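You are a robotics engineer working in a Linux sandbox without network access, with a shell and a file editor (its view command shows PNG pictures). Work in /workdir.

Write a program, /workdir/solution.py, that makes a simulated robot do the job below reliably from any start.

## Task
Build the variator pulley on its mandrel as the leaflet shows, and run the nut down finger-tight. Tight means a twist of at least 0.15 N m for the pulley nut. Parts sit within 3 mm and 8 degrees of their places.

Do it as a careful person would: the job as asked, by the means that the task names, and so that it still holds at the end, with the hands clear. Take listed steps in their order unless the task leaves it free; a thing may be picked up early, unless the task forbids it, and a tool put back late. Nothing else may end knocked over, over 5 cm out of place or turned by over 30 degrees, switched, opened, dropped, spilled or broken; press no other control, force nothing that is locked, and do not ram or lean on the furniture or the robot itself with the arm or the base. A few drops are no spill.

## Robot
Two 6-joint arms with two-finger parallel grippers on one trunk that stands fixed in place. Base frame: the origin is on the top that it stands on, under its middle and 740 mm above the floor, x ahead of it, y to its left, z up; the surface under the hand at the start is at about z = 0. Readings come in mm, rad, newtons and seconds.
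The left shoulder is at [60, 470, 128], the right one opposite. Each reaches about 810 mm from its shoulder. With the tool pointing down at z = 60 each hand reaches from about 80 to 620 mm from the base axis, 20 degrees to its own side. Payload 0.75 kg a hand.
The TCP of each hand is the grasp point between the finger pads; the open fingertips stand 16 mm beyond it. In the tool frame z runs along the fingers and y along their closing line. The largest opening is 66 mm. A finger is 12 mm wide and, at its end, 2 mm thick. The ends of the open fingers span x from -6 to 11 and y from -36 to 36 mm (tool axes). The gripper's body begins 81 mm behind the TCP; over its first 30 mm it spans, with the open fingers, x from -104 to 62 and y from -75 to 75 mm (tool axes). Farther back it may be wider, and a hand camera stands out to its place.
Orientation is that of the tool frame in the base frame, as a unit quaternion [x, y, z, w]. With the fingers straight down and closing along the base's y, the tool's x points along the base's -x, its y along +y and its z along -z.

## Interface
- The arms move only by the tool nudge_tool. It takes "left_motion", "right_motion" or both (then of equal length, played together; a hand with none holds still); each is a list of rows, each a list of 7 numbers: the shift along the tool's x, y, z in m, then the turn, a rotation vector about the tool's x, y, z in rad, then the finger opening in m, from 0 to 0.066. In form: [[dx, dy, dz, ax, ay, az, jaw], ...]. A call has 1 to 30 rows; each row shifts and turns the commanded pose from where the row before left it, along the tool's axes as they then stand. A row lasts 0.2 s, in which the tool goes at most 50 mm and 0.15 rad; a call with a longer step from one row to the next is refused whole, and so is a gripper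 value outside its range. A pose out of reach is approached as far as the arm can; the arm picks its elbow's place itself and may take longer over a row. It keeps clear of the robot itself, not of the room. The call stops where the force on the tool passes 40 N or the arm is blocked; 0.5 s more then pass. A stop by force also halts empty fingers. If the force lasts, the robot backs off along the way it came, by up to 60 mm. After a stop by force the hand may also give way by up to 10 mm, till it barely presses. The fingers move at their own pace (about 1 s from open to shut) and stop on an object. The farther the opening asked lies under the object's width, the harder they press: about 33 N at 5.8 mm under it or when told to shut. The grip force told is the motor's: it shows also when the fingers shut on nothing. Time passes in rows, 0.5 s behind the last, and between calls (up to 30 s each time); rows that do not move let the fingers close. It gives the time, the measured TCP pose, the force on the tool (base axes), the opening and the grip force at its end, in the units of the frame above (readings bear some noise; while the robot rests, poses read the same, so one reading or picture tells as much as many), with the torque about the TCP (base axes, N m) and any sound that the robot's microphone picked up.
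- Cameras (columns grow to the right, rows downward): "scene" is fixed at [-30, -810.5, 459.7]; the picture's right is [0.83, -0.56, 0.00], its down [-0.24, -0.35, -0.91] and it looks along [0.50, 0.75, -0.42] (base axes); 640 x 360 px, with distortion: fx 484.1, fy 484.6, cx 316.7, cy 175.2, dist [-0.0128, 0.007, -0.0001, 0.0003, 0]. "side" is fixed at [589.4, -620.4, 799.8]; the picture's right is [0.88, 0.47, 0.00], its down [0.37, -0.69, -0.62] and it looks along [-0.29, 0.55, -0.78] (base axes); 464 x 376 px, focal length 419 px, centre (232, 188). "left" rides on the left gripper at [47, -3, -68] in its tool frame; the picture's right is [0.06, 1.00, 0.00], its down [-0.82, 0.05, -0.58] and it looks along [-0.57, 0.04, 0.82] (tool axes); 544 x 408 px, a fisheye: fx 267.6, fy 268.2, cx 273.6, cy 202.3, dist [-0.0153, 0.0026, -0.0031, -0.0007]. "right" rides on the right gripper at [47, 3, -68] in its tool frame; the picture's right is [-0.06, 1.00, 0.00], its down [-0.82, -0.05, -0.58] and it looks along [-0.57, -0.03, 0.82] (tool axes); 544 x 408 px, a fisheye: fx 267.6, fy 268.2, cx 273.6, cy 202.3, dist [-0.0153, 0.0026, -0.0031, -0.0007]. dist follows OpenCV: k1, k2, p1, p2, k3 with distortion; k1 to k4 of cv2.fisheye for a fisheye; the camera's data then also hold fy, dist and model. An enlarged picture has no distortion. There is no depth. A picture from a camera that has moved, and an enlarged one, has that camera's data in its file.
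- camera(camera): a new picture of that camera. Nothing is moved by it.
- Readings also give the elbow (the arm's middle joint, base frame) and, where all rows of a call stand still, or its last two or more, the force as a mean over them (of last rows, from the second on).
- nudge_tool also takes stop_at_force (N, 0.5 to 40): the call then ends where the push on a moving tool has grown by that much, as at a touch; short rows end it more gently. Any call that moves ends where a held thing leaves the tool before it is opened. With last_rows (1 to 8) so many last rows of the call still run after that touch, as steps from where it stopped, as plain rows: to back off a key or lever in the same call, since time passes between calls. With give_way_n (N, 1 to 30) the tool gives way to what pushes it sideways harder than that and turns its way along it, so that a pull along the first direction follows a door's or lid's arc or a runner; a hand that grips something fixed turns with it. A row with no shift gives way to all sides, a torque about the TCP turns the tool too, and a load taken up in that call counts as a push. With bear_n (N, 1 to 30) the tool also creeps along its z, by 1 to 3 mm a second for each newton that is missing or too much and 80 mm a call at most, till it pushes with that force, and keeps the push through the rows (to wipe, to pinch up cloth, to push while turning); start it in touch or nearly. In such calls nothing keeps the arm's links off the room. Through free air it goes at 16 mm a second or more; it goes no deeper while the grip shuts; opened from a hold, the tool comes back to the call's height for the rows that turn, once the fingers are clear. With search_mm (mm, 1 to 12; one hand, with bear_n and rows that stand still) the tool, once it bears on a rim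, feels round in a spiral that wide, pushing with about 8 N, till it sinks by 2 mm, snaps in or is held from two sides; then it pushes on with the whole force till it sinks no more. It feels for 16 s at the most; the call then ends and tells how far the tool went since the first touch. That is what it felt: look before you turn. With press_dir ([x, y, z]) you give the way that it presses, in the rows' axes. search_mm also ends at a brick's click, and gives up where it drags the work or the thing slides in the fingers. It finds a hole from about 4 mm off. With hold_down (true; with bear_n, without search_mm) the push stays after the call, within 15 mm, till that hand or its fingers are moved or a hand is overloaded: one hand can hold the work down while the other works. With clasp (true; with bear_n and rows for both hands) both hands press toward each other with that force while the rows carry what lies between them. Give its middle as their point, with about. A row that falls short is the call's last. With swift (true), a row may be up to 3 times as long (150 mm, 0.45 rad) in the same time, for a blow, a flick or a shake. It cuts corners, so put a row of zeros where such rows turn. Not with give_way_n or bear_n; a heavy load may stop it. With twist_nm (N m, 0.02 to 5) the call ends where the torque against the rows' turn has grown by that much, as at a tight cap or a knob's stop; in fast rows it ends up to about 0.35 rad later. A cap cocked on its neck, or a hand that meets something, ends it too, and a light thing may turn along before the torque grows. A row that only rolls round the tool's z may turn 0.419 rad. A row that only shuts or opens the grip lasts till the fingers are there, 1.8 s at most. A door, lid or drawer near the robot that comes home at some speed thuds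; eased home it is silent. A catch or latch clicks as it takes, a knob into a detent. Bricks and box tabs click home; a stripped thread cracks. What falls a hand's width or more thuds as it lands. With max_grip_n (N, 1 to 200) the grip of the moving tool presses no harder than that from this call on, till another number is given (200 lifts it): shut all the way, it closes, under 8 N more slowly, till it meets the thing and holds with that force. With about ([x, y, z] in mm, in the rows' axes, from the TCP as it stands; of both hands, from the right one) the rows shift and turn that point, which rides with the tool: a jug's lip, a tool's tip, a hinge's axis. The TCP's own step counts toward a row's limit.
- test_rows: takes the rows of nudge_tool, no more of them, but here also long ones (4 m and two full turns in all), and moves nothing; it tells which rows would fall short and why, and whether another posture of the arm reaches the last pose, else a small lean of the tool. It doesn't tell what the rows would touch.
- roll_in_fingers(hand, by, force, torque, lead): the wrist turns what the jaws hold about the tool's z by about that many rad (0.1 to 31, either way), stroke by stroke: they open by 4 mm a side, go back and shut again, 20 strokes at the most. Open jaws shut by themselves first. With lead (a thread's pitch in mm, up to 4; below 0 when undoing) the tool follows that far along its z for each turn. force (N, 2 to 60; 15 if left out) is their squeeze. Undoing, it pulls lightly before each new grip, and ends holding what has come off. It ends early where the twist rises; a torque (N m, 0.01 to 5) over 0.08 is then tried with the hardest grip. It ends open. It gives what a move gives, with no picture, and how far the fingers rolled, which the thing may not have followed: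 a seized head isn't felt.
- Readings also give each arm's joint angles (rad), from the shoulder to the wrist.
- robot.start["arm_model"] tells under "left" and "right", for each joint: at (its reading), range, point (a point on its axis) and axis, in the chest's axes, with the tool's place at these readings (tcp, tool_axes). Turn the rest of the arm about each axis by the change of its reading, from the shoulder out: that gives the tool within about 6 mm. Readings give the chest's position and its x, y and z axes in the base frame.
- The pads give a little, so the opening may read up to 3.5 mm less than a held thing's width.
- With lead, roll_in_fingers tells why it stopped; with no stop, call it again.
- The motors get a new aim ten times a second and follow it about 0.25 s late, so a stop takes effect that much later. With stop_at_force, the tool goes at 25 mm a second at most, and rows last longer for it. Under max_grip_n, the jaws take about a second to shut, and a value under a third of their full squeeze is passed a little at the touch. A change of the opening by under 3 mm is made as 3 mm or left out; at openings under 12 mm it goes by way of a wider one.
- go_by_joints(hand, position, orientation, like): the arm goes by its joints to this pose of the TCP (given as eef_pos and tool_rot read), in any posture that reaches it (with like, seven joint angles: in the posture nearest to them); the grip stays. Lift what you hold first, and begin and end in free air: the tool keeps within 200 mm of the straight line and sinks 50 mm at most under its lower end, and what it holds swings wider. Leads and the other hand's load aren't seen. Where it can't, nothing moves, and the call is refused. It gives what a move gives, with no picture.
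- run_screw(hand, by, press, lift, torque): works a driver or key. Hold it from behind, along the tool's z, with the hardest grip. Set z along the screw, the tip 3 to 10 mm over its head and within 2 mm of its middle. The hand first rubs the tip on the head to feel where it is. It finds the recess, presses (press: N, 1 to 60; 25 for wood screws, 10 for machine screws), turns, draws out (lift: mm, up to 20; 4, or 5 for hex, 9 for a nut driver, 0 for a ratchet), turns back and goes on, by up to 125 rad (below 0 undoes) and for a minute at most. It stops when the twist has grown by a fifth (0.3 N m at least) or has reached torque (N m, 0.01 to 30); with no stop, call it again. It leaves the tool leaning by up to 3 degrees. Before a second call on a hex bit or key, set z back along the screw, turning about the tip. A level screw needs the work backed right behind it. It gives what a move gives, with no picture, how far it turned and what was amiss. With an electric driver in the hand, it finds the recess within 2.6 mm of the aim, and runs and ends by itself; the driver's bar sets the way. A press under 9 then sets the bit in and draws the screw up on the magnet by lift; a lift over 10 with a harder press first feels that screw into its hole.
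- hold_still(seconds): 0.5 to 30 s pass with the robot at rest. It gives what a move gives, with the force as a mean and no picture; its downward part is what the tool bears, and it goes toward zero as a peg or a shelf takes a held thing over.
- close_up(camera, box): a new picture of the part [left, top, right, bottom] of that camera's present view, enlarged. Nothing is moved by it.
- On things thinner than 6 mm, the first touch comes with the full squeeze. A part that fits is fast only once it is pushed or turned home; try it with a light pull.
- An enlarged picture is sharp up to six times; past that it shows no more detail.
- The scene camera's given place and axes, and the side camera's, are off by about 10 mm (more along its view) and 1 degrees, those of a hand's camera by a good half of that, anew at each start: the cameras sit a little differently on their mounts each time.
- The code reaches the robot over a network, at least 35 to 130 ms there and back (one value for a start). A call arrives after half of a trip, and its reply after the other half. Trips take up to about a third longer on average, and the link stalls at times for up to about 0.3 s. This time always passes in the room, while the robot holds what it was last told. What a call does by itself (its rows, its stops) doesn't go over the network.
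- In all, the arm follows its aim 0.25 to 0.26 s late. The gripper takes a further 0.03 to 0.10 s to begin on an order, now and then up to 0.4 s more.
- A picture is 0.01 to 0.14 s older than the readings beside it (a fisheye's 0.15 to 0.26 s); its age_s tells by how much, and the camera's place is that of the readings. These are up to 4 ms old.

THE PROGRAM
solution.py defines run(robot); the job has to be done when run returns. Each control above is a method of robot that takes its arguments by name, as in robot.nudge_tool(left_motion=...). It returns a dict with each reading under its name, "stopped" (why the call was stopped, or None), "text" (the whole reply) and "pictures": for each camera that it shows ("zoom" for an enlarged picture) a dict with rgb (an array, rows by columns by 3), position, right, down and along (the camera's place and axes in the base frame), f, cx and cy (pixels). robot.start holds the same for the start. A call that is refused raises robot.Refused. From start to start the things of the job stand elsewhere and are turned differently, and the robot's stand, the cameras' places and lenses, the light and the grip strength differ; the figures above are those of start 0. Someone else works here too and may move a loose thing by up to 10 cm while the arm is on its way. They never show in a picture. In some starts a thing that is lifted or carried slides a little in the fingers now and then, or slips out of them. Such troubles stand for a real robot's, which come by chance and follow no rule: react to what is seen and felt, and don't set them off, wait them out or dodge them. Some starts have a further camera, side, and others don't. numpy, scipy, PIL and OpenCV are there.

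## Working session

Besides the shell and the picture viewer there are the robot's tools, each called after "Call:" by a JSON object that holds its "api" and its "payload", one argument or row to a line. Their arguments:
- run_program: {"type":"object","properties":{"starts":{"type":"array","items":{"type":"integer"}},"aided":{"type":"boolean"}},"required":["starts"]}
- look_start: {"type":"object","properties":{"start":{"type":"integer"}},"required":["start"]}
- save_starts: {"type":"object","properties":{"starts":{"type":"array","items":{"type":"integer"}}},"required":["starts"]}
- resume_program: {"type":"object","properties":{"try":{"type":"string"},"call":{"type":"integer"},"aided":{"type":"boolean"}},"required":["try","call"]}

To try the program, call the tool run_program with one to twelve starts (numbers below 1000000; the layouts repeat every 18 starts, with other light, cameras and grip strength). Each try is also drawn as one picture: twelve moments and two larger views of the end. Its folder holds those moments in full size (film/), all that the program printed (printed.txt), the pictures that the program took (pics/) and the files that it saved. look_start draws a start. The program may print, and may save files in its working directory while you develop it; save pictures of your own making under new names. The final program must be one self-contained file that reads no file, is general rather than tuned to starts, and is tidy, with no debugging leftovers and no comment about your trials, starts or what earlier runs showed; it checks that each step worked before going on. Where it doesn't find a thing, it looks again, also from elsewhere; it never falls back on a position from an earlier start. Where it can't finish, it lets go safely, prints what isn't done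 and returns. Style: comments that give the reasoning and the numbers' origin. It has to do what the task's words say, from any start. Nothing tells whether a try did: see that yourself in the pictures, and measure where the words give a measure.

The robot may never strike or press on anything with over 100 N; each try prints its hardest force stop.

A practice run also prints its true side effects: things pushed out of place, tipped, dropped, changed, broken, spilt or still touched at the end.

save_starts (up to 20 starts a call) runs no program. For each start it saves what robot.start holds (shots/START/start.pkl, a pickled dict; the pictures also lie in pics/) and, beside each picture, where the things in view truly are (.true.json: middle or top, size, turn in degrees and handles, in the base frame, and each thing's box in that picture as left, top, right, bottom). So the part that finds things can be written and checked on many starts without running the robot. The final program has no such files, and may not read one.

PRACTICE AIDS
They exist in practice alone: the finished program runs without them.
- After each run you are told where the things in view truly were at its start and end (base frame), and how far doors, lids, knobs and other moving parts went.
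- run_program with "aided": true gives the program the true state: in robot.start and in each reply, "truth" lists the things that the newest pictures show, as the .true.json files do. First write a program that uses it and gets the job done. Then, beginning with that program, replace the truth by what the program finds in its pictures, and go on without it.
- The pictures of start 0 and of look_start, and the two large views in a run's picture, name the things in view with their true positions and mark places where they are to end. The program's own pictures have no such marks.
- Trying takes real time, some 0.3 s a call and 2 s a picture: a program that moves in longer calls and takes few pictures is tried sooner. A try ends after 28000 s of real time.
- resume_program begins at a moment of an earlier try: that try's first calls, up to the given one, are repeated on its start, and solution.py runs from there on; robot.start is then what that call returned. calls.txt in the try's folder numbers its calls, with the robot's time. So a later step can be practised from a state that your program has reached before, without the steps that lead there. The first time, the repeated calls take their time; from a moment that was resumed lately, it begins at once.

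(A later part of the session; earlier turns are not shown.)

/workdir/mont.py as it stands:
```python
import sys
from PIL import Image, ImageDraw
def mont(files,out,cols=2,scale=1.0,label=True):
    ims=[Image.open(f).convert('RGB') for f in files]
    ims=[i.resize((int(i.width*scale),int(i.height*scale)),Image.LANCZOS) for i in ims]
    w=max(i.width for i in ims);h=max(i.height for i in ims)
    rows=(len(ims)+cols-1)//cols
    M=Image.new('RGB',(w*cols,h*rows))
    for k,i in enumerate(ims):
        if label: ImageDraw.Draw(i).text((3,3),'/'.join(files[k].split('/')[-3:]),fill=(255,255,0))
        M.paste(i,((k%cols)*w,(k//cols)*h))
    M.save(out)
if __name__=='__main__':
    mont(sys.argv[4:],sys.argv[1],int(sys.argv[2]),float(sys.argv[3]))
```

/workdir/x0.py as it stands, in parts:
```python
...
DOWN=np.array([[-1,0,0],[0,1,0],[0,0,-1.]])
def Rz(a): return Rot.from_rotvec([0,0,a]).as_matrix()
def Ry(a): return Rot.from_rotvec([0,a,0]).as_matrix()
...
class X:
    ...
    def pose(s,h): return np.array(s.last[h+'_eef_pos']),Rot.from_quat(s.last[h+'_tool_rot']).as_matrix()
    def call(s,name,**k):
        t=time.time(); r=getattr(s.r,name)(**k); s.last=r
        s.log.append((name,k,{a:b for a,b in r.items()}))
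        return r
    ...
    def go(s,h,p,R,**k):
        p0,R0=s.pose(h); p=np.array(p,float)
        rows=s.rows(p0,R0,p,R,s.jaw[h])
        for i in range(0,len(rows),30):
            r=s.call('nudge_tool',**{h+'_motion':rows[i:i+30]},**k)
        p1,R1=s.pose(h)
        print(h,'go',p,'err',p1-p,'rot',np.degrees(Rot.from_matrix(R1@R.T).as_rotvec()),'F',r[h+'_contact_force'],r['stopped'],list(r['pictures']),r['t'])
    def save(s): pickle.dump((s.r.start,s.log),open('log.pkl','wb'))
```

```bash
cd /workdir; ls runs/ runs/003*/ runs/003*/pics; cat runs/003*/printed.txt | cut -c1-600
```

```text
runs/:
002_start0
003_start0

runs/003_start0/:
calls.txt
film
film.png
log.pkl
pics
printed.txt
solution.py

runs/003_start0/pics:
000_left.json
000_left.png
000_right.json
000_right.png
000_scene.json
000_scene.png
000_side.json
000_side.png
092_right.json
092_right.png
093_zoom.json
093_zoom.png
094_zoom.json
094_zoom.png
095_zoom.json
095_zoom.png
096_zoom.json
096_zoom.png
right go [ 330. -110.  200.] err [ 0.8 -0.5 -0.4] rot [-0.34 -0.11  0.11] F [-6.7, -9.7, -5.4] None [] 2.7
t: 2.7
left_eef_pos: [395.9, 470.8, 252.7]
left_tool_rot: [0.0, 1.0, 0.001, -0.008]
left_contact_force: [2.9, -0.3, 2.6]
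left_mean force: [3.6, -0.21, 2.59]
left_wrist_torque: [0.08, 0.24, -0.01]
left_grip_width: 65.9
left_finger_force: 0.0
left_joint angles: [-0.002, -0.065, 0.0, 1.566, -0.002, 1.658, -0.003]
left_elbow: [99.9, 469.9, 431.1]
right_eef_pos: [330.8, -110.5, 199.6]
right_tool_rot: [-0.001, 1.0, -0.003, 0.001]
right_contact_force: [-6.7, -9.7, -5.4]
right_mean force: [-5.88, -8.03, -4.54]
right_wrist_torque: [0.17, -0.19, 0.01]
right_grip_width: 65.9
right_finger_force: 0.0
right_joint angles: [0.927, 0.319, 0.0, 1.234, -0.005, 1.592, 0.925]
right_elbow: [151.0, -349.0, 394.0]
right joints allow a turn about the tool's z of: [2.094, -3.84]
chest position: [0.1, -0.0, 128.1]
chest axes: [[1.0, 0.0, 0.0], [0.0, 1.0, 0.0], [0.0, 0.0, 1.0]]
[0, 0, 0, 0, 0, 0] 1 2 moved [-0.1  0.1 -0.1] [0. 0. 0.] [-5.8, -7.5, -4.3] 3.9
[0, 0, 0, 0, 0, 0] 1 2 moved [-0.   0.1 -0.1] [0. 0. 0.] [-5.5, -8.2, -2.9] 5.1
[0, 0, 0, 0, 0, 0] 1 2 moved [-0.1  0.1 -0.1] [0. 0. 0.] [-4.6, -7.4, -3.9] 6.3
[1, 0, 0, 0, 0, 0] 1 2 moved [-0.   0.1  0.1] [0.   0.   0.11] [-1.1, -1.8, 0.5] 7.5
[1, 0, 0, 0, 0, 0] 1 2 moved [ 0.6  -0.69  1.5 ] [ 0.23  0.11 -0.  ] [4.3, 5.1, 4.0] 8.7
[1, 0, 0, 0, 0, 0] 1 2 moved [1.6  0.9  0.19] [-0.    0.11 -0.  ] [4.7, 5.3, 4.2] 9.9
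[1, 0, 0, 0, 0, 0] 1 2 moved [0.1 0.  0.1] [0. 0. 0.] [4.0, 4.2, 2.8] 11.1
[1, 0, 0, 0, 0, 0] 1 2 moved [ 1.6  -0.08  1.9 ] [ 0.23  0.11 -0.  ] [6.7, 6.8, 3.6] 12.3
[-1, 0, 0, 0, 0, 0] 1 2 moved [0. 0. 0.] [0. 0. 0.] [-0.3, 1.1, 0.3] 13.5
[-1, 0, 0, 0, 0, 0] 1 2 moved [-0.1  0.1 -0.2] [-0.11 -0.   -0.  ] [-3.9, -4.5, -4.2] 14.7
[-1, 0, 0, 0, 0, 0] 1 2 moved [-0.99  0.68 -1.91] [-0.23 -0.23  0.  ] [-5.9, -7.8, -4.5] 15.9
[-1, 0, 0, 0, 0, 0] 1 2 moved [ 0.   0.1 -0.1] [0. 0. 0.] [-3.0, -4.0, -1.1] 17.1
[-1, 0, 0, 0, 0, 0] 1 2 moved [-0.6 -0.3 -0.2] [-0.11  0.    0.  ] [-1.8, -3.1, -1.1] 18.3
[5, 0, 0, 0, 0, 0] 1 2 moved [ 1.   -1.08  3.51] [ 0.46  0.34 -0.  ] [6.6, 8.0, 3.3] 19.6
[-5, 0, 0, 0, 0, 0] 1 2 moved [-0.4  -0.6  -0.09] [0. 0. 0.] [-1.1, -2.1, -3.1] 20.8
[10, 0, 0, 0, 0, 0] 1 2 moved [6.49 0.92 1.73] [ 0.46  0.11 -0.11] [8.2, 10.9, 3.6] 22.0
[-10, 0, 0, 0, 0, 0] 1 2 moved [-5.76 -1.22 -4.72] [-0.69 -0.34  0.12] [-4.8, -7.5, -4.5] 23.2
[0, 1, 0, 0, 0, 0] 1 2 moved [-1.1   1.28 -1.52] [-0.23 -0.23  0.  ] [-6.5, -9.2, -4.5] 24.4
[0, 1, 0, 0, 0, 0] 1 2 moved [-0.5  1.  -0.1] [0. 0. 0.] [-6.1, -8.8, -5.9] 25.6
[0, 1, 0, 0, 0, 0] 1 2 moved [-0.5  0.5 -0.4] [0. 0. 0.] [-6.6, -8.8, -4.2] 26.8
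[0, 1, 0, 0, 0, 0] 1 2 moved [-1.1   1.3  -0.11] [0. 0. 0.] [-6.5, -9.0, -4.4] 28.0
[0, 1, 0, 0, 0, 0] 1 2 moved [0.2  0.81 0.89] [ 0.11  0.11 -0.  ] [-5.3, -8.8, -4.5] 29.2
[0, -1, 0, 0, 0, 0] 1 2 moved [0. 0. 0.] [0. 0. 0.] [-1.6, -1.7, -0.6] 30.4
[0, -1, 0, 0, 0, 0] 1 2 moved [ 0.   0.1 -0. ] [0. 0. 0.] [-1.7, -2.1, -0.8] 31.6
[0, -1, 0, 0, 0, 0] 1 2 moved [ 0.1 -0.1  0.1] [0. 0. 0.] [1.8, 3.8, 3.0] 32.8
[0, -1, 0, 0, 0, 0] 1 2 moved [ 0.7  -1.27  3.51] [ 0.23  0.23 -0.  ] [4.6, 7.4, 2.3] 34.0
[0, -1, 0, 0, 0, 0] 1 2 moved [ 0.4  -0.49  0.91] [0.23 0.   0.  ] [6.3, 9.3, 4.5] 35.2
[0, 5, 0, 0, 0, 0] 1 2 moved [-0.99  1.45 -3.23] [-0.46 -0.23  0.  ] [-5.7, -8.3, -4.7] 36.5
[0, -5, 0, 0, 0, 0] 1 2 moved [ 0.   -1.28  2.01] [ 0.23  0.23 -0.  ] [5.5, 8.1, 4.0] 37.6
[0, 10, 0, 0, 0, 0] 1 2 moved [ 0.61  5.67 -2.27] [-0.23 -0.23  0.  ] [-5.2, -8.3, -2.8] 38.9
[0, -10, 0, 0, 0, 0] 1 2 moved [-0.5  -6.15  6.25] [0.8  0.57 0.11] [8.7, 11.9, 3.1] 40.0
[0, 0, 1, 0, 0, 0] 1 2 moved [-0.3   0.3  -0.11] [-0.11 -0.11  0.  ] [7.8, 10.9, 3.5] 41.2
[0, 0, 1, 0, 0, 0] 1 2 moved [-0.4   0.1   0.19] [-0.11  0.   -0.  ] [6.7, 8.5, 3.1] 42.5
[0, 0, 1, 0, 0, 0] 1 2 moved [ 0.1 -0.   0. ] [0. 0. 0.] [5.4, 8.5, 3.4] 43.7
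[0, 0, 1, 0, 0, 0] 1 2 moved [-0.02 -0.06  2.  ] [-0.11  0.   -0.  ] [7.4, 9.6, 3.2] 44.9
[0, 0, 1, 0, 0, 0] 1 2 moved [-0.  -0.1  0. ] [0. 0. 0.] [6.0, 8.5, 3.7] 46.1
[0, 0, -1, 0, 0, 0] 1 2 moved [ 0.1 -0.1 -0.1] [0. 0. 0.] [6.5, 9.2, 2.1] 47.3
[0, 0, -1, 0, 0, 0] 1 2 moved [ 0.  -0.1 -0.1] [0. 0. 0.] [4.2, 6.9, 0.0] 48.5
[0, 0, -1, 0, 0, 0] 1 2 moved [ 0.  -0.1 -0.2] [0. 0. 0.] [4.4, 5.9, -0.3] 49.7
[0, 0, -1, 0, 0, 0] 1 2 moved [ 0.5  -0.51 -0.49] [ 0.23 -0.    0.  ] [-0.5, -0.4, -4.2] 50.9
[0, 0, -1, 0, 0, 0] 1 2 moved [ 0.   -0.01 -0.4 ] [-0.11  0.11 -0.  ] [1.5, 1.6, -2.5] 52.1
[0, 0, 5, 0, 0, 0] 1 2 moved [-0.8   0.7   0.08] [-0.23 -0.23  0.  ] [5.3, 8.2, 2.7] 53.3
[0, 0, -5, 0, 0, 0] 1 2 moved [ 0.9  -1.11 -0.88] [ 0.23  0.11 -0.  ] [-2.1, -2.2, -4.8] 54.5
[0, 0, 10, 0, 0, 0] 1 2 moved [-0.25  0.41  6.29] [-0.11  0.   -0.  ] [5.8, 8.9, 4.1] 55.7
[0, 0, -10, 0, 0, 0] 1 2 moved [ 0.94 -1.28 -5.07] [0.34 0.11 0.  ] [-1.1, -0.2, -4.8] 56.9
[0, 0, 0, 0.01, 0, 0] 1 2 moved [-1.08  0.46 -1.82] [-0.11 -0.34  0.  ] [0.0, -2.3, -4.3] 58.1
[0, 0, 0, 0.01, 0, 0] 1 2 moved [ 0.92 -0.5  -5.09] [ 0.46 -0.12  0.  ] [-5.8, -7.2, -3.9] 59.4
[0, 0, 0, 0.01, 0, 0] 1 2 moved [-0.7  -0.24 -1.5 ] [ 0.11 -0.23 -0.11] [-5.8, -8.3, -3.8] 60.6
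[0, 0, 0, 0.01, 0, 0] 1 2 moved [-0.5  -0.11 -0.5 ] [ 0.57 -0.11  0.  ] [-7.5, -8.7, -5.2] 61.8
[0, 0, 0, -0.01, 0, 0] 1 2 moved [ 0.1 -0.1  0.1] [0. 0. 0.] [-5.1, -8.6, -4.6] 63.0
[0, 0, 0, -0.01, 0, 0] 1 2 moved [ 0.8   1.99 -0.28] [-0.46  0.23 -0.  ] [0.9, 0.6, 2.2] 64.2
[0, 0, 0, -0.01, 0, 0] 1 2 moved [-0.2   1.61  3.35] [-0.69  0.11 -0.  ] [5.5, 7.8, 4.7] 65.4
[0, 0, 0, -0.01, 0, 0] 1 2 moved [-0.61  0.47  3.39] [-0.11 -0.11  0.  ] [7.7, 10.7, 3.7] 66.6
[0, 0, 0, 0.1, 0, 0] 1 2 moved [ 0.5  -2.51 -6.26] [ 4.93 -0.   -0.11] [-4.1, -5.8, -2.2] 67.8
[0, 0, 0, -0.1, 0, 0] 1 2 moved [-1.7   2.28  7.4 ] [-4.7   0.47  0.21] [8.2, 11.6, 3.5] 69.0
[0, 0, 0, 0, 0.01, 0] 1 2 moved [ 1.2   0.7  -0.01] [-0.23  0.34 -0.  ] [7.1, 9.1, 1.7] 70.2
[0, 0, 0, 0, 0.01, 0] 1 2 moved [ 1.01 -1.51 -0.66] [ 0.12  0.57 -0.  ] [0.1, 0.1, -3.9] 71.4
[0, 0, 0, 0, 0.01, 0] 1 2 moved [ 1.04  0.07 -1.58] [-0.11  0.46 -0.01] [-3.0, -4.3, -4.8] 72.6
[0, 0, 0, 0, 0.01, 0] 1 2 moved [ 0.21 -0.61 -0.48] [-0.23  0.46  0.11] [-1.6, -1.7, -3.5] 73.8
[0, 0, 0, 0, -0.01, 0] 1 2 moved [-1.29  0.1  -0.25] [ 0.   -0.34 -0.11] [5.2, 5.5, 1.9] 75.0
[0, 0, 0, 0, -0.01, 0] 1 2 moved [-0.81 -0.1   0.17] [-0.   -0.23  0.  ] [6.4, 6.6, 2.1] 76.2
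[0, 0, 0, 0, -0.01, 0] 1 2 moved [-0.79  0.1  -0.33] [ 0.11 -0.46  0.12] [7.3, 9.9, 3.9] 77.4
[0, 0, 0, 0, -0.01, 0] 1 2 moved [-0.62  0.22  1.08] [ 0.23 -0.58 -0.22] [7.4, 10.3, 2.4] 78.6
[0, 0, 0, 0, 0.1, 0] 1 2 moved [ 2.67 -0.82 -6.15] [-0.8   4.81 -0.05] [-7.8, -8.2, -4.3] 79.8
[0, 0, 0, 0, -0.1, 0] 1 2 moved [-2.97  1.54  6.84] [ 0.81 -4.7  -0.18] [8.8, 10.7, 3.4] 81.0
[0, 0, 0, 0, 0, 0.01] 1 2 moved [-0.51 -0.79  0.81] [ 0.11 -0.22  0.46] [8.1, 11.7, 3.5] 82.2
[0, 0, 0, 0, 0, 0.01] 1 2 moved [-0.2   0.41  0.29] [-0.23 -0.22  0.8 ] [6.1, 8.7, 1.1] 83.4
[0, 0, 0, 0, 0, 0.01] 1 2 moved [ 0.1 -0.1 -0.1] [-0.    0.    0.34] [7.7, 9.8, 2.2] 84.6
[0, 0, 0, 0, 0, 0.01] 1 2 moved [ 0.09 -0.2   0.1 ] [-0.    0.01  0.8 ] [2.9, 4.2, -1.7] 85.8
[0, 0, 0, 0, 0, -0.01] 1 2 moved [ 0.1  -0.01 -0.2 ] [ 0.   -0.   -0.23] [6.0, 7.3, 0.1] 87.0
[0, 0, 0, 0, 0, -0.01] 1 2 moved [ 0.19 -0.2   0.2 ] [ 0.   -0.01 -0.8 ] [9.2, 11.6, 3.1] 88.2
[0, 0, 0, 0, 0, -0.01] 1 2 moved [ 0.1 -0.1 -0.1] [ 0.    0.11 -0.23] [6.1, 7.1, 1.7] 89.5
[0, 0, 0, 0, 0, -0.01] 1 2 moved [ 0.  -0.  -0.2] [ 0.   -0.01 -0.69] [5.5, 7.4, 1.4] 90.7
[0, 0, 0, 0, 0, 0.1] 1 2 moved [ 0.1 -0.  -0.2] [-0.02 -0.07  5.16] [4.7, 7.1, 0.5] 91.9
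[0, 0, 0, 0, 0, -0.1] 1 2 moved [ 0.52 -0.96 -0.48] [ 0.13  0.06 -5.27] [-1.7, -2.9, -5.0] 93.1
taken
3.49 times; it has an f, cx and cy of its own {'position': array([ 284.9, -104.1,  261.2]), 'right': array([ 0.06,  1.  , -0.02]), 'down': array([ 0.82, -0.04,  0.57]), 'along': array([ 0.57, -0.05, -0.82]), 'f': 933.4, 'cx': 278.3, 'cy': 454.8, 'age_s': 0.186}
0.47 times; it has an f, cx and cy of its own {'position': array([ 284.9, -104.1,  261.3]), 'right': array([ 0.06,  1.  , -0.02]), 'down': array([ 0.82, -0.04,  0.57]), 'along': array([ 0.57, -0.05, -0.82]), 'f': 126.8, 'cx': 271.8, 'cy': 271.8, 'age_s': 0.215}
1.21 times; it has an f, cx and cy of its own {'position': array([ 284.9, -104.1,  261.3]), 'right': array([ 0.06,  1.  , -0.02]), 'down': array([ 0.82, -0.04,  0.57]), 'along': array([ 0.57, -0.05, -0.82]), 'f': 323.1, 'cx': 692.7, 'cy': 692.7, 'age_s': 0.215}
7.58 times; it has an f, cx and cy of its own {'position': array([ 284.9, -104.1,  261.3]), 'right': array([ 0.06,  1.  , -0.02]), 'down': array([ 0.82, -0.04,  0.57]), 'along': array([ 0.57, -0.05, -0.82]), 'f': 2029.4, 'cx': 338.3, 'cy': 595.7, 'age_s': 0.191}
```

```bash
cd /workdir; python3 mont.py v/a.png 3 1 runs/003_start0/pics/09*.png; cat runs/003_start0/pics/092_right.json;  cat runs/003_start0/pics/093_zoom.json; python3 mont.py v/b.png 4 0.8 shots/{1,2,3,5,6,9,12,15}/pics/000_right.png
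```

```text
{"position": [284.9, -104.1, 261.2], "right": [0.0618, 0.9979, -0.0214], "down": [0.8216, -0.0387, 0.5687], "along": [0.5666, -0.0527, -0.8223], "f": 267.6, "cx": 273.6, "cy": 202.3, "fy": 268.2, "dist": [-0.0153, 0.0026, -0.0031, -0.0007], "model": "fisheye", "age_s": 0.186}{"position": [284.9, -104.1, 261.2], "right": [0.0618, 0.9979, -0.0213], "down": [0.8216, -0.0387, 0.5687], "along": [0.5667, -0.0526, -0.8223], "f": 933.4, "cx": 278.3, "cy": 454.8, "age_s": 0.186}
```

View /workdir/v/a.png

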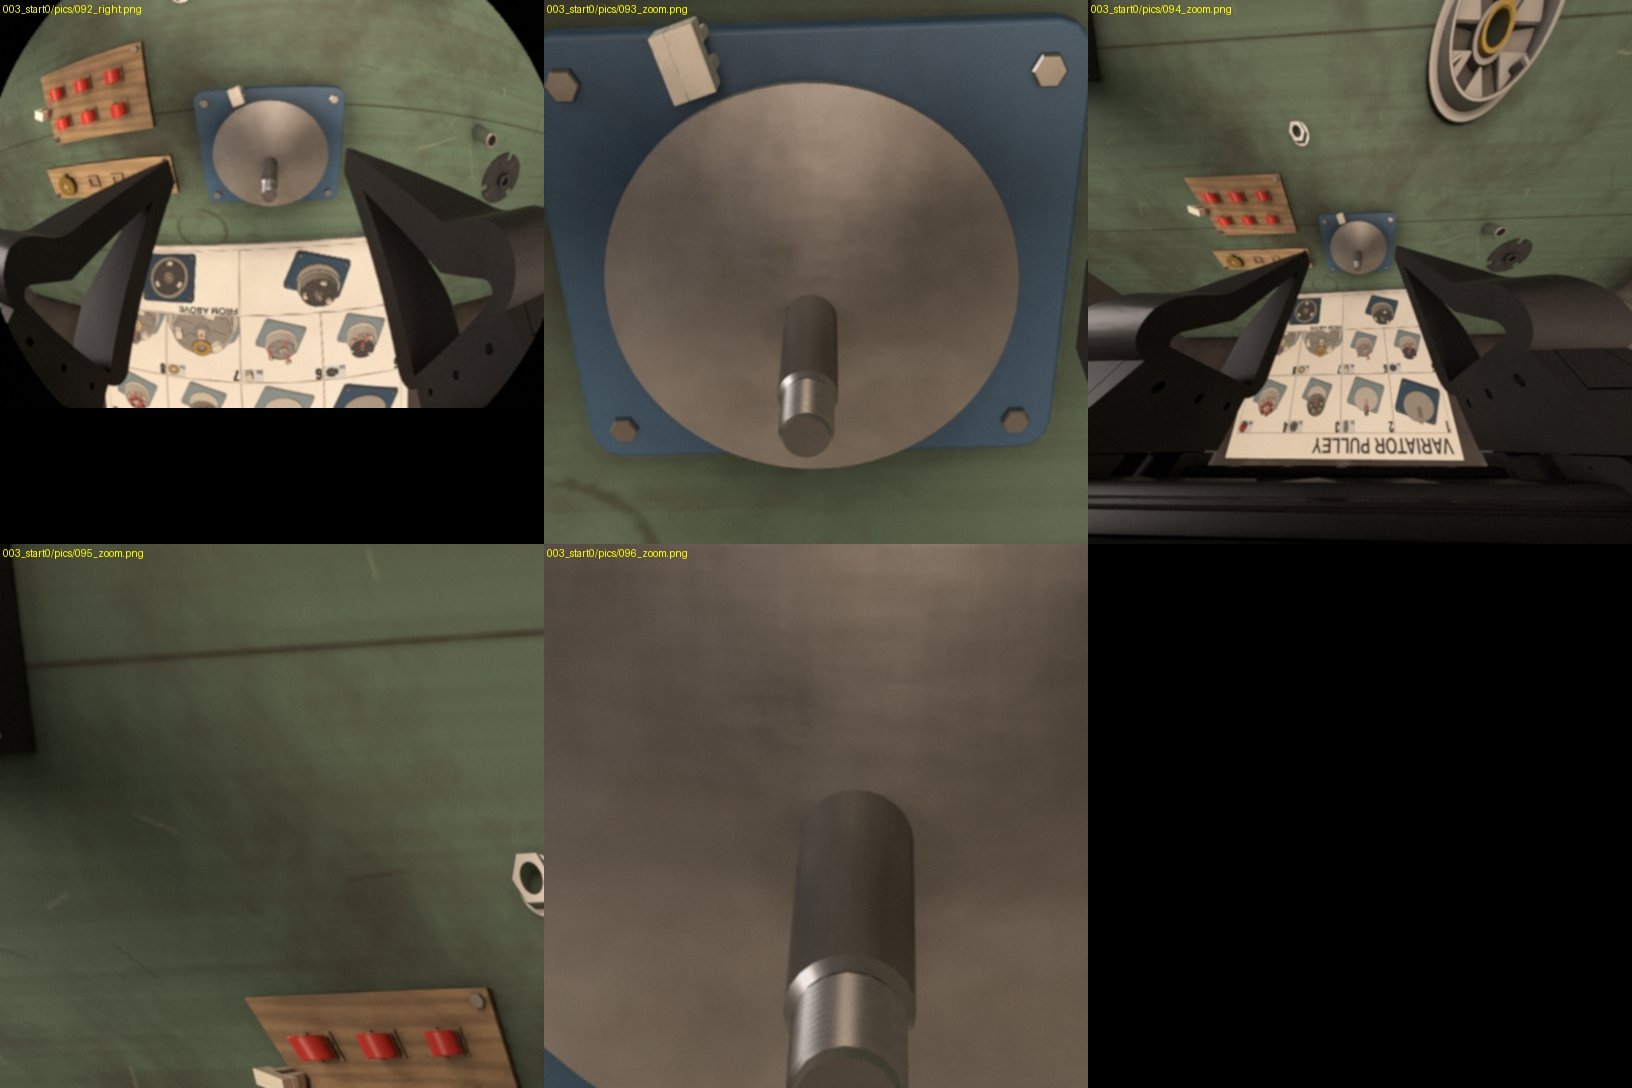

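View /workdir/v/b.png

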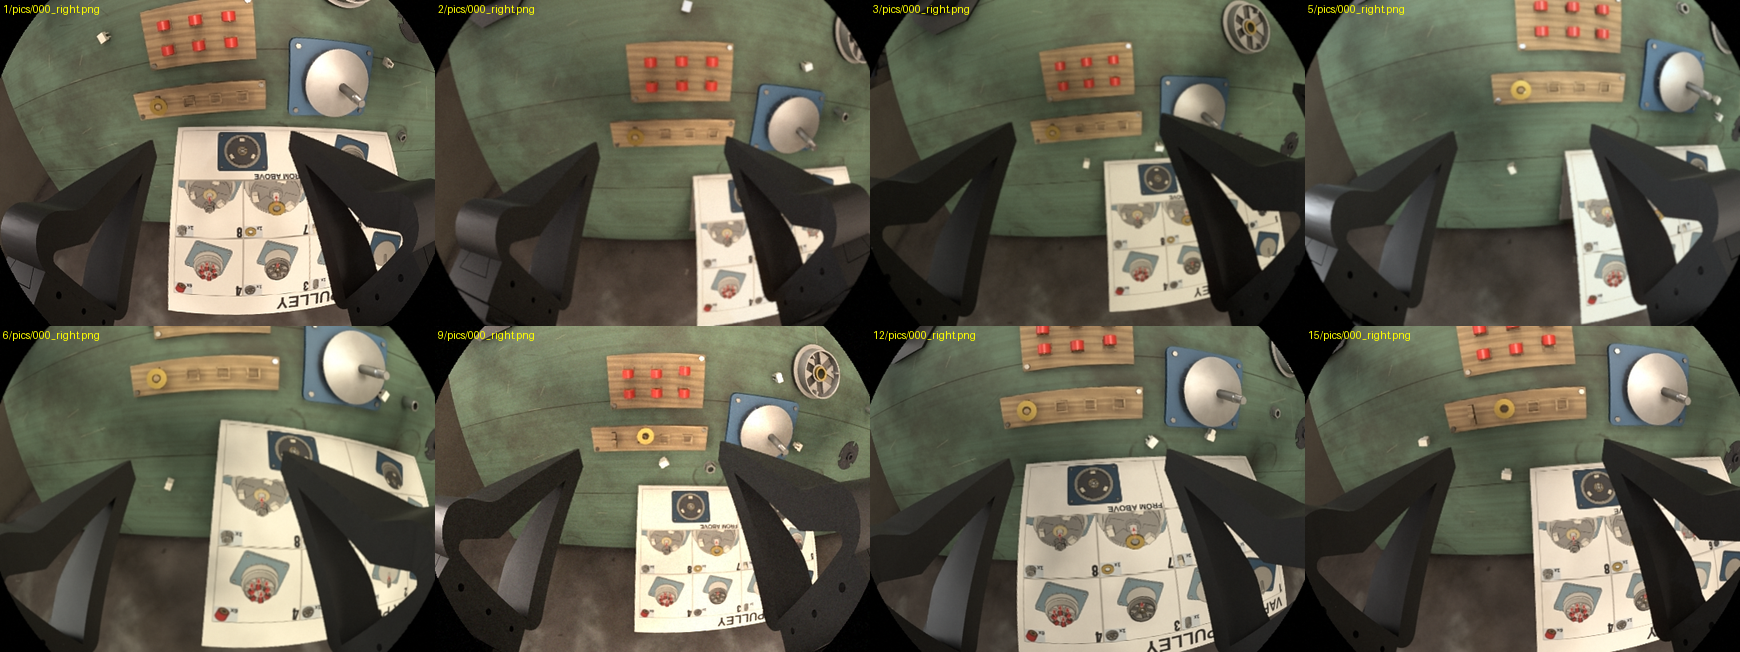

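```bash
cd /workdir; python3 - <<'E'
import pickle,numpy as np
from scipy.spatial.transform import Rotation as Rot
np.set_printoptions(precision=2,suppress=True,linewidth=200)
for s in range(18):
    st=pickle.load(open(f'shots/{s}/start.pkl','rb'))
    for h in ['right']:
        c=st['pictures'][h]; R=Rot.from_quat(st[h+'_tool_rot']).as_matrix(); p=np.array(st[h+'_eef_pos'])
        print(s,h,R.T@(c['position']-p),R.T@c['along'],R.T@c['right'],c['rgb'].shape,c['f'],c['cx'],c['cy'],c.get('model'),'| scene',st['pictures']['scene']['position'],st['pictures']['scene']['f'],st['pictures']['scene']['rgb'].shape[:2], 'side',st['pictures']['side']['position'])
E
cat >> x0.py <<'E'
def camR(c): return np.array([c['right'],c['down'],c['along']],float).T
def project(c,P):
    q=(np.atleast_2d(P)-c['position'])@camR(c)
    x,y=q[:,0]/q[:,2],q[:,1]/q[:,2]; r=np.hypot(x,y)+1e-12
    if c.get('model')=='fisheye':
        t=np.arctan2(np.hypot(q[:,0],q[:,1]),q[:,2]);k=c['dist'];td=t*(1+k[0]*t**2+k[1]*t**4+k[2]*t**6+k[3]*t**8)
        rr=np.hypot(q[:,0],q[:,1])+1e-12; x,y=q[:,0]/rr*td,q[:,1]/rr*td
    elif c.get('model')=='radial':
        k=c['dist'];s=1+k[0]*r**2+k[1]*r**4+k[4]*r**6; x,y=x*s,y*s
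    return np.c_[c['f']*x+c['cx'],c.get('fy',c['f'])*y+c['cy']]
def _mount(s,h):
    st=s.r.start;c=st['pictures'][h]; R=Rot.from_quat(st[h+'_tool_rot']).as_matrix(); p=np.array(st[h+'_eef_pos'])
    return R.T@(c['position']-p),R.T@camR(c)
X.mount=_mount
def _cam(s,h):
    c=dict(s.r.start['pictures'][h])
    if h in('left','right'):
        t,M=s.mount(h);p,R=s.pose(h);c['position']=p+R@t; A=R@M; c['right'],c['down'],c['along']=A.T
    return c
X.cam=_cam
def _zoom(s,h,P,rad):
    c=s.cam(h);uv=project(c,np.array(P,float))[0];d=np.linalg.norm(np.array(P)-c['position']);r=c['f']*rad/d
    H,W=c['rgb'].shape[:2]
    b=[max(0,uv[0]-r),max(0,uv[1]-r),min(W,uv[0]+r),min(H,uv[1]+r)]
    return s.call('close_up',camera=h,box=[int(round(v)) for v in b])
X.zoom=_zoom
def _view(s,h,P,dist,yaw=0,tilt=0,off=0):
    # camera looks at P from dist; tilt pitches the tool
    t,M=s.mount(h);R=Rz(np.radians(yaw))@Ry(np.radians(tilt))@DOWN
    a=R@M@np.array([0,-np.sin(np.radians(off)),np.cos(np.radians(off))])
    s.go(h,np.array(P)-a*dist-R@t,R)
X.view=_view
E
cat x0.py > solution.py; cat >> solution.py <<'E'
def run(robot):
    x=X(robot); h='right'
    M=[390,-100,40]
    for yaw,tilt,d in [(0,0,240),(0,20,240),(45,-15,260),(90,0,240)]:
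        x.view(h,M,d,yaw,tilt,12); x.zoom(h,M,95); x.zoom(h,[390,-100,75],45)
    G=[330,-139,20]
    for yaw,tilt,d in [(90,0,190),(16,0,190),(16,20,190),(-60,0,190)]:
        x.view(h,G,d,yaw,tilt,12); x.zoom(h,G,28)
    G=[309,-392,18]
    for yaw,tilt,d in [(-30,0,150),(63,0,150),(63,-20,170),(0,22,140)]:
        x.view(h,G,d,yaw,tilt,15); x.zoom(h,G,24)
    G=[439,-263,18]
    for yaw,tilt,d in [(0,0,150),(0,-20,170)]:
        x.view(h,G,d,yaw,tilt,15); x.zoom(h,G,24)
    G=[417,-394,18]
    for yaw,tilt,d in [(0,0,150),(0,-20,170),(90,-20,170)]:
        x.view(h,G,d,yaw,tilt,15); x.zoom(h,G,28)
    G=[291,-315,17]
    for yaw,tilt,d in [(0,0,150),(90,-10,170)]:
        x.view(h,G,d,yaw,tilt,15); x.zoom(h,G,24)
    G=[217,-189,7]
    for yaw,tilt,d in [(30,20,150),(60,-15,170)]:
        x.view(h,G,d,yaw,tilt,15); x.zoom(h,G,24)
    x.go(h,[300,-400,250],DOWN)
    h='left'
    x.go(h,[330,250,220],DOWN)
    G=[429,235,5]
    for yaw,tilt,d in [(0,20,180),(-30,-15,200)]:
        x.view(h,G,d,yaw,tilt,15); x.zoom(h,G,58)
    G=[361,151,17]
    for yaw,tilt,d in [(0,20,180),(-30,-15,200)]:
        x.view(h,G,d,yaw,tilt,15); x.zoom(h,G,30)
    G=[159,35,19]
    for yaw,tilt,d in [(-70,20,200),(-70,0,200),(-70,-20,220)]:
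        x.view(h,G,d,yaw,tilt,15); x.zoom(h,G,68); x.zoom(h,G+np.array([0,0,10]),35)
    x.go(h,[330,350,220],DOWN)
    for c in ['scene','side']:
        for G,r in [([390,-100,45],70),([159,35,19],60),([429,235,5],50),([439,-263,18],30),([309,-392,18],30),([417,-394,18],30)]:
            x.zoom(c,G,r)
    x.save()
E
```

```text
0 right [ 46.77   4.05 -67.97] [-0.57 -0.03  0.82] [-0.06  1.   -0.  ] (408, 544, 3) 267.6 273.6 202.3 fisheye | scene [ -30.  -810.5  459.7] 484.1 (360, 640) side [ 589.4 -620.4  799.8]
1 right [ 47.21   4.37 -68.47] [-0.57 -0.04  0.82] [-0.06  1.    0.  ] (408, 544, 3) 267.6 273.6 202.3 fisheye | scene [  15.2 -271.3 1046.5] 484.1 (360, 640) side [-148.5 -780.8  552.1]
2 right [ 46.24   1.81 -68.15] [-0.57 -0.04  0.82] [-0.06  1.    0.  ] (408, 544, 3) 267.6 273.6 202.3 fisheye | scene [ 610.6   87.  1028.7] 484.1 (360, 640) side [  10.3  -79.4 1028.5]
3 right [ 47.44   2.14 -68.14] [-0.57 -0.04  0.82] [-0.06  1.    0.  ] (408, 544, 3) 267.6 273.6 202.3 fisheye | scene [-285.5 -484.9  721.9] 446.9 (360, 640) side [ 515.2 -619.2  720.9]
4 right [ 48.18   3.35 -68.15] [-0.57 -0.03  0.82] [-0.06  1.   -0.  ] (408, 544, 3) 267.6 273.6 202.3 fisheye | scene [-355.2 -453.9  779.8] 462.7 (360, 640) side [ 398.8 -811.7  341.5]
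5 right [ 47.44   2.05 -68.44] [-0.57 -0.04  0.82] [-0.06  1.    0.  ] (408, 544, 3) 267.6 273.6 202.3 fisheye | scene [  16.2  -64.7 1101.6] 484.1 (360, 640) side [-269.8 -494.4  760.4]
6 right [ 46.87   1.52 -67.96] [-0.57 -0.03  0.82] [-0.06  1.   -0.  ] (408, 544, 3) 267.6 273.6 202.3 fisheye | scene [ -59.7  182.4 1056.3] 484.1 (360, 640) side [-351.  -433.3  631.8]
7 right [ 46.8    1.37 -68.14] [-0.57 -0.03  0.82] [-0.06  1.   -0.  ] (408, 544, 3) 267.6 273.6 202.3 fisheye | scene [-143.8    0.8 1044. ] 484.1 (360, 640) side [-348.9 -429.8  688.3]
8 right [ 47.53   1.53 -68.34] [-0.57 -0.03  0.82] [-0.06  1.   -0.  ] (408, 544, 3) 267.6 273.6 202.3 fisheye | scene [-260.5 -643.8  725.7] 484.1 (360, 640) side [ 459.4 -850.6  503.2]
9 right [ 47.22   3.84 -67.96] [-0.57 -0.04  0.82] [-0.06  1.    0.  ] (408, 544, 3) 267.6 273.6 202.3 fisheye | scene [ 558.7 -472.6  720.2] 381.3 (360, 640) side [-307.9 -578.9  944.4]
10 right [ 47.37   3.84 -67.96] [-0.57 -0.04  0.82] [-0.06  1.    0.  ] (408, 544, 3) 267.6 273.6 202.3 fisheye | scene [-285.6 -614.   556.2] 484.1 (360, 640) side [ 374.  -740.8  429.3]
11 right [ 46.13   2.1  -67.86] [-0.57 -0.03  0.82] [-0.06  1.   -0.  ] (408, 544, 3) 267.6 273.6 202.3 fisheye | scene [-132.7 -442.8  807.5] 484.1 (360, 640) side [ 116.3 -808.2  399.2]
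12 right [ 47.93   3.97 -68.17] [-0.57 -0.03  0.82] [-0.06  1.   -0.  ] (408, 544, 3) 267.6 273.6 202.3 fisheye | scene [ -30.9 -156.1 1051.5] 484.1 (360, 640) side [-535.2 -641.9  981. ]
13 right [ 47.64   3.45 -68.35] [-0.58 -0.03  0.82] [-0.06  1.   -0.  ] (408, 544, 3) 267.6 273.6 202.3 fisheye | scene [  94.9 -832.   346.1] 444.6 (360, 640) side [ 158.1 -949.8  962.7]
14 right [ 47.93   3.14 -68.34] [-0.57 -0.03  0.82] [-0.06  1.   -0.  ] (408, 544, 3) 267.6 273.6 202.3 fisheye | scene [-150.4 -434.9  874.2] 448.5 (360, 640) side [ 539.2 -540.   861.1]
15 right [ 46.54   1.53 -68.06] [-0.57 -0.03  0.82] [-0.06  1.   -0.  ] (408, 544, 3) 267.6 273.6 202.3 fisheye | scene [-253.2 -465.5  764.4] 484.1 (360, 640) side [ 535.4 -542.4  762.7]
16 right [ 47.52   3.7  -67.76] [-0.57 -0.04  0.82] [-0.06  1.    0.  ] (408, 544, 3) 267.6 273.6 202.3 fisheye | scene [-272.4 -474.5  654.5] 438.0 (360, 640) side [ 573.6 -599.2  653.6]
17 right [ 45.82   1.93 -68.16] [-0.57 -0.03  0.82] [-0.06  1.   -0.  ] (408, 544, 3) 267.6 273.6 202.3 fisheye | scene [-261.  -656.5  740.3] 484.1 (360, 640) side [ 233.5 -916.9  409.4]
```

Call:
{"api": "run_program", "payload": {
  "starts": [0]
}}

```text
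start 0: the program crashed; ended at 3 s after 2 calls; force stops 0; side effects: none; picture: runs/004_start0/film.png
truly, at the start (base frame, mm): steel bush middle [361.0, 151.0, 17.0], turned 87.0 degrees; sliding pulley face middle [159.0, 35.0, 19.0], turned 27.0 degrees; ramp plate middle [429.0, 235.0, 5.0], turned 24.0 degrees; roller weight middle [291.0, -270.0, 17.0], turned -90.0 degrees; roller weight middle [291.0, -315.0, 17.0], turned -91.0 degrees; roller weight middle [291.0, -360.0, 17.0], turned -90.0 degrees; roller weight middle [329.0, -270.0, 17.0], turned -90.0 degrees; roller weight middle [329.0, -315.0, 17.0], turned -90.0 degrees; roller weight middle [329.0, -360.0, 17.0], turned -90.0 degrees; slide guide middle [330.0, -139.0, 20.0], turned 106.0 degrees; slide guide middle [439.0, -263.0, 18.0], turned 93.0 degrees; slide guide middle [309.0, -392.0, 18.0], turned 153.0 degrees; thick washer middle [417.0, -394.0, 18.0], turned -90.0 degrees; pulley nut middle [217.0, -189.0, 7.0], turned -30.0 degrees; leaflet middle [623.0, -153.0, 133.0], turned -88.0 degrees
truly, at the end (base frame, mm): steel bush middle [361.0, 151.0, 17.0], turned 87.0 degrees; sliding pulley face middle [159.0, 35.0, 19.0], turned 27.0 degrees; ramp plate middle [429.0, 235.0, 5.0], turned 24.0 degrees; roller weight middle [291.0, -270.0, 17.0], turned -90.0 degrees; roller weight middle [291.0, -315.0, 17.0], turned -91.0 degrees; roller weight middle [291.0, -360.0, 17.0], turned -90.0 degrees; roller weight middle [329.0, -270.0, 17.0], turned -90.0 degrees; roller weight middle [329.0, -315.0, 17.0], turned -90.0 degrees; roller weight middle [329.0, -360.0, 17.0], turned -90.0 degrees; slide guide middle [330.0, -139.0, 20.0], turned 106.0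 degrees; slide guide middle [439.0, -263.0, 18.0], turned 93.0 degrees; slide guide middle [309.0, -392.0, 18.0], turned 153.0 degrees; thick washer middle [417.0, -394.0, 18.0], turned -90.0 degrees; pulley nut middle [217.0, -189.0, 7.0], turned -30.0 degrees; leaflet middle [623.0, -153.0, 133.0], turned -88.0 degrees
right go [342.72 -98.67 192.78] err [ 2.28 -0.73 -0.38] rot [-0.46  0.    0.  ] F [-6.6, -9.4, -4.8] None [] 2.8
Traceback (most recent call last):
  File "solution.py", line 66, in run
    x.view(h,M,d,yaw,tilt,12); x.zoom(h,M,95); x.zoom(h,[390,-100,75],45)
                                               ~~~~~~^^^^^^^^^^^^^^^^^^^^
  File "solution.py", line 51, in _zoom
    c=s.cam(h);uv=project(c,np.array(P,float))[0];d=np.linalg.norm(np.array(P)-c['position']);r=c['f']*rad/d
  File "solution.py", line 47, in _cam
    t,M=s.mount(h);p,R=s.pose(h);c['position']=p+R@t; A=R@M; c['right'],c['down'],c['along']=A.T
                       ~~~~~~^^^
  File "solution.py", line 11, in pose
    def pose(s,h): return np.array(s.last[h+'_eef_pos']),Rot.from_quat(s.last[h+'_tool_rot']).as_matrix()
                                   ~~~~~~^^^^^^^^^^^^^^
KeyError: 'right_eef_pos'
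```

```bash
cd /workdir; ls runs/004*/pics/*.png | xargs -n1 basename | tr '\n' ' '
```

```text
000_left.png 000_right.png 000_scene.png 000_side.png 002_zoom.png 
```

```bash
cd /workdir; sed -i "s/r=getattr(s.r,name)(\*\*k); s.last=r/r=getattr(s.r,name)(**k); s.last={**s.last,**r}/" x0.py solution.py; sed -i "s/s.log.append((name,k,{a:b for a,b in r.items()}))/s.log.append((name,k,dict(s.last)))/" x0.py solution.py
```

```text
(no output)
```

Call:
{"api": "run_program", "payload": {
  "starts": [0]
}}

```text
start 0: the program ran to its end; ended at 80 s after 78 calls; force stops 0; side effects: none; picture: runs/005_start0/film.png
truly, at the start (base frame, mm): steel bush middle [361.0, 151.0, 17.0], turned 87.0 degrees; sliding pulley face middle [159.0, 35.0, 19.0], turned 27.0 degrees; ramp plate middle [429.0, 235.0, 5.0], turned 24.0 degrees; roller weight middle [291.0, -270.0, 17.0], turned -90.0 degrees; roller weight middle [291.0, -315.0, 17.0], turned -91.0 degrees; roller weight middle [291.0, -360.0, 17.0], turned -90.0 degrees; roller weight middle [329.0, -270.0, 17.0], turned -90.0 degrees; roller weight middle [329.0, -315.0, 17.0], turned -90.0 degrees; roller weight middle [329.0, -360.0, 17.0], turned -90.0 degrees; slide guide middle [330.0, -139.0, 20.0], turned 106.0 degrees; slide guide middle [439.0, -263.0, 18.0], turned 93.0 degrees; slide guide middle [309.0, -392.0, 18.0], turned 153.0 degrees; thick washer middle [417.0, -394.0, 18.0], turned -90.0 degrees; pulley nut middle [217.0, -189.0, 7.0], turned -30.0 degrees; leaflet middle [623.0, -153.0, 133.0], turned -88.0 degrees
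truly, at the end (base frame, mm): steel bush middle [361.0, 151.0, 17.0], turned 87.0 degrees; sliding pulley face middle [159.0, 35.0, 19.0], turned 27.0 degrees; ramp plate middle [429.0, 235.0, 5.0], turned 24.0 degrees; roller weight middle [291.0, -270.0, 17.0], turned -90.0 degrees; roller weight middle [291.0, -315.0, 17.0], turned -91.0 degrees; roller weight middle [291.0, -360.0, 17.0], turned -90.0 degrees; roller weight middle [329.0, -270.0, 17.0], turned -90.0 degrees; roller weight middle [329.0, -315.0, 17.0], turned -90.0 degrees; roller weight middle [329.0, -360.0, 17.0], turned -90.0 degrees; slide guide middle [330.0, -139.0, 20.0], turned 106.0 degrees; slide guide middle [439.0, -263.0, 18.0], turned 93.0 degrees; slide guide middle [309.0, -392.0, 18.0], turned 153.0 degrees; thick washer middle [417.0, -394.0, 18.0], turned -90.0 degrees; pulley nut middle [217.0, -189.0, 7.0], turned -30.0 degrees; leaflet middle [623.0, -153.0, 133.0], turned -88.0 degrees
 0.7] None [] 22.9
right go [ 307.85 -396.72   90.89] err [-1.85 -0.58  0.51] rot [ 0.47 -0.11 -0.33] F [3.6, 1.4, 3.0] None [] 26.5
right go [ 290.47 -429.97  100.18] err [ 1.43  1.27 -1.18] rot [-0.08 -0.04  0.01] F [6.9, 0.3, -1.2] None [] 28.2
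right go [ 331.59 -393.31   77.36] err [-3.79 -2.19  0.84] rot [-0.09 -0.21  0.13] F [-7.4, -2.2, -1.3] None [] 31.3
right go [ 434.28 -264.12   90.89] err [-0.28 -2.88 -1.39] rot [-0.34  0.8  -0.11] F [-7.4, -3.4, 0.4] None [] 33.6
right go [ 396.75 -263.73  100.18] err [ 2.85  2.33 -5.08] rot [-0.32  0.42 -0.17] F [7.1, 6.3, -0.4] None [] 35.4
right go [ 412.28 -395.12   90.89] err [-1.28  1.12  4.11] rot [ 0.8  -1.03  0.11] F [-7.6, -1.9, -1.8] None [] 37.5
right go [ 374.75 -394.73  100.18] err [ 1.85  0.43 -2.68] rot [-0.09  0.77 -0.13] F [7.5, 0.8, 0.2] None [] 39.2
right go [ 417.73 -436.25  100.18] err [-2.63  0.85  2.62] rot [ 0.35 -0.65 -0.03] F [-7.0, 0.6, -1.7] None [] 42.7
right go [ 286.28 -316.12   89.89] err [ 1.22 -3.48 -0.69] rot [-0.46 -0.11  0.23] F [-2.4, -2.9, -1.3] None [] 46.2
right go [ 291.73 -342.33  105.27] err [-1.23  1.33 -3.87] rot [-0.34  0.41 -0.05] F [2.2, 1.4, -4.4] None [] 49.8
right go [ 235.3  -179.72   77.11] err [ 0.2  -1.88  3.19] rot [-0.21 -0.98  0.11] F [-5.0, -6.2, -0.1] None [] 52.7
right go [ 200.17 -219.61   92.55] err [ 3.53  1.21 -0.85] rot [-0.24  0.43 -0.38] F [3.9, 6.5, 1.2] None [] 55.0
right go [ 300. -400.  250.] err [-5.3 -0.4 -1.7] rot [1.03 0.11 0.69] F [-5.0, -1.1, -4.4] None [] 57.9
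left go [330. 250. 220.] err [-2.6  2.  -1.5] rot [ 0.92  0.23 -0.34] F [-5.9, 5.6, -3.1] None [] 60.5
left go [448.49 234.31 104.37] err [ 1.71 -3.61  2.13] rot [-0.19 -0.08  0.27] F [-8.8, 4.2, -1.3] None [] 62.7
left go [382.96 260.3  113.94] err [ 3.64  1.3  -6.14] rot [ 0.21  0.43 -0.04] F [8.5, -5.1, 0.8] None [] 65.0
left go [380.49 150.31 116.37] err [-1.89  2.19  5.03] rot [-0.04 -1.   -0.23] F [-8.8, 7.3, -2.2] None [] 67.3
left go [314.96 176.3  125.94] err [ 1.24 -3.2  -3.64] rot [0.27 0.92 0.55] F [6.5, -7.0, 0.7] None [] 69.7
left go [164.61  16.33 138.36] err [0.49 1.17 3.64] rot [-0.06 -1.1  -0.27] F [-4.5, 16.5, -3.4] None [] 72.4
left go [150.25  55.8  137.82] err [ 10.35 -24.6   -6.42] rot [12.59  3.95 -0.07] F [4.3, -15.2, 1.3] None [] 73.6
left go [132.02 104.66 138.24] err [ 28.48 -73.36  -6.84] rot [31.38 10.78  0.04] F [2.9, -16.1, 1.7] None [] 74.6
left go [330. 350. 220.] err [-3.8  2.8 -2.8] rot [-1.83  0.69  0.  ] F [4.4, -1.3, -1.9] None [] 78.5
```

```bash
cd /workdir; ls runs/005*/pics/*.png | xargs -n1 basename | tr '\n' ' '
```

```text
000_left.png 000_right.png 000_scene.png 000_side.png 002_zoom.png 003_zoom.png 005_zoom.png 006_zoom.png 009_zoom.png 010_zoom.png 012_zoom.png 013_zoom.png 015_zoom.png 018_zoom.png 020_zoom.png 022_zoom.png 025_zoom.png 027_zoom.png 030_zoom.png 032_zoom.png 035_zoom.png 037_zoom.png 039_zoom.png 042_zoom.png 044_zoom.png 047_zoom.png 049_zoom.png 052_zoom.png 054_zoom.png 059_zoom.png 062_zoom.png 064_zoom.png 066_zoom.png 069_zoom.png 070_zoom.png 072_zoom.png 073_zoom.png 075_zoom.png 076_zoom.png 079_zoom.png 080_zoom.png 081_zoom.png 082_zoom.png 083_zoom.png 084_zoom.png 085_zoom.png 086_zoom.png 087_zoom.png 088_zoom.png 089_zoom.png 090_zoom.png 
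```

```bash
cd /workdir; P=runs/005_start0/pics; python3 mont.py v/a.png 3 1 $P/{002,003,009,010,012,013}_zoom.png;  python3 mont.py v/b.png 4 0.8 $P/{015,018,020,022,025,027,030,032,035,037,039,042}_zoom.png; python3 mont.py v/c.png 4 0.8 $P/{044,047,049,052,054,059,062,064,066,069,070,072}_zoom.png;
```

```text
(no output)
```

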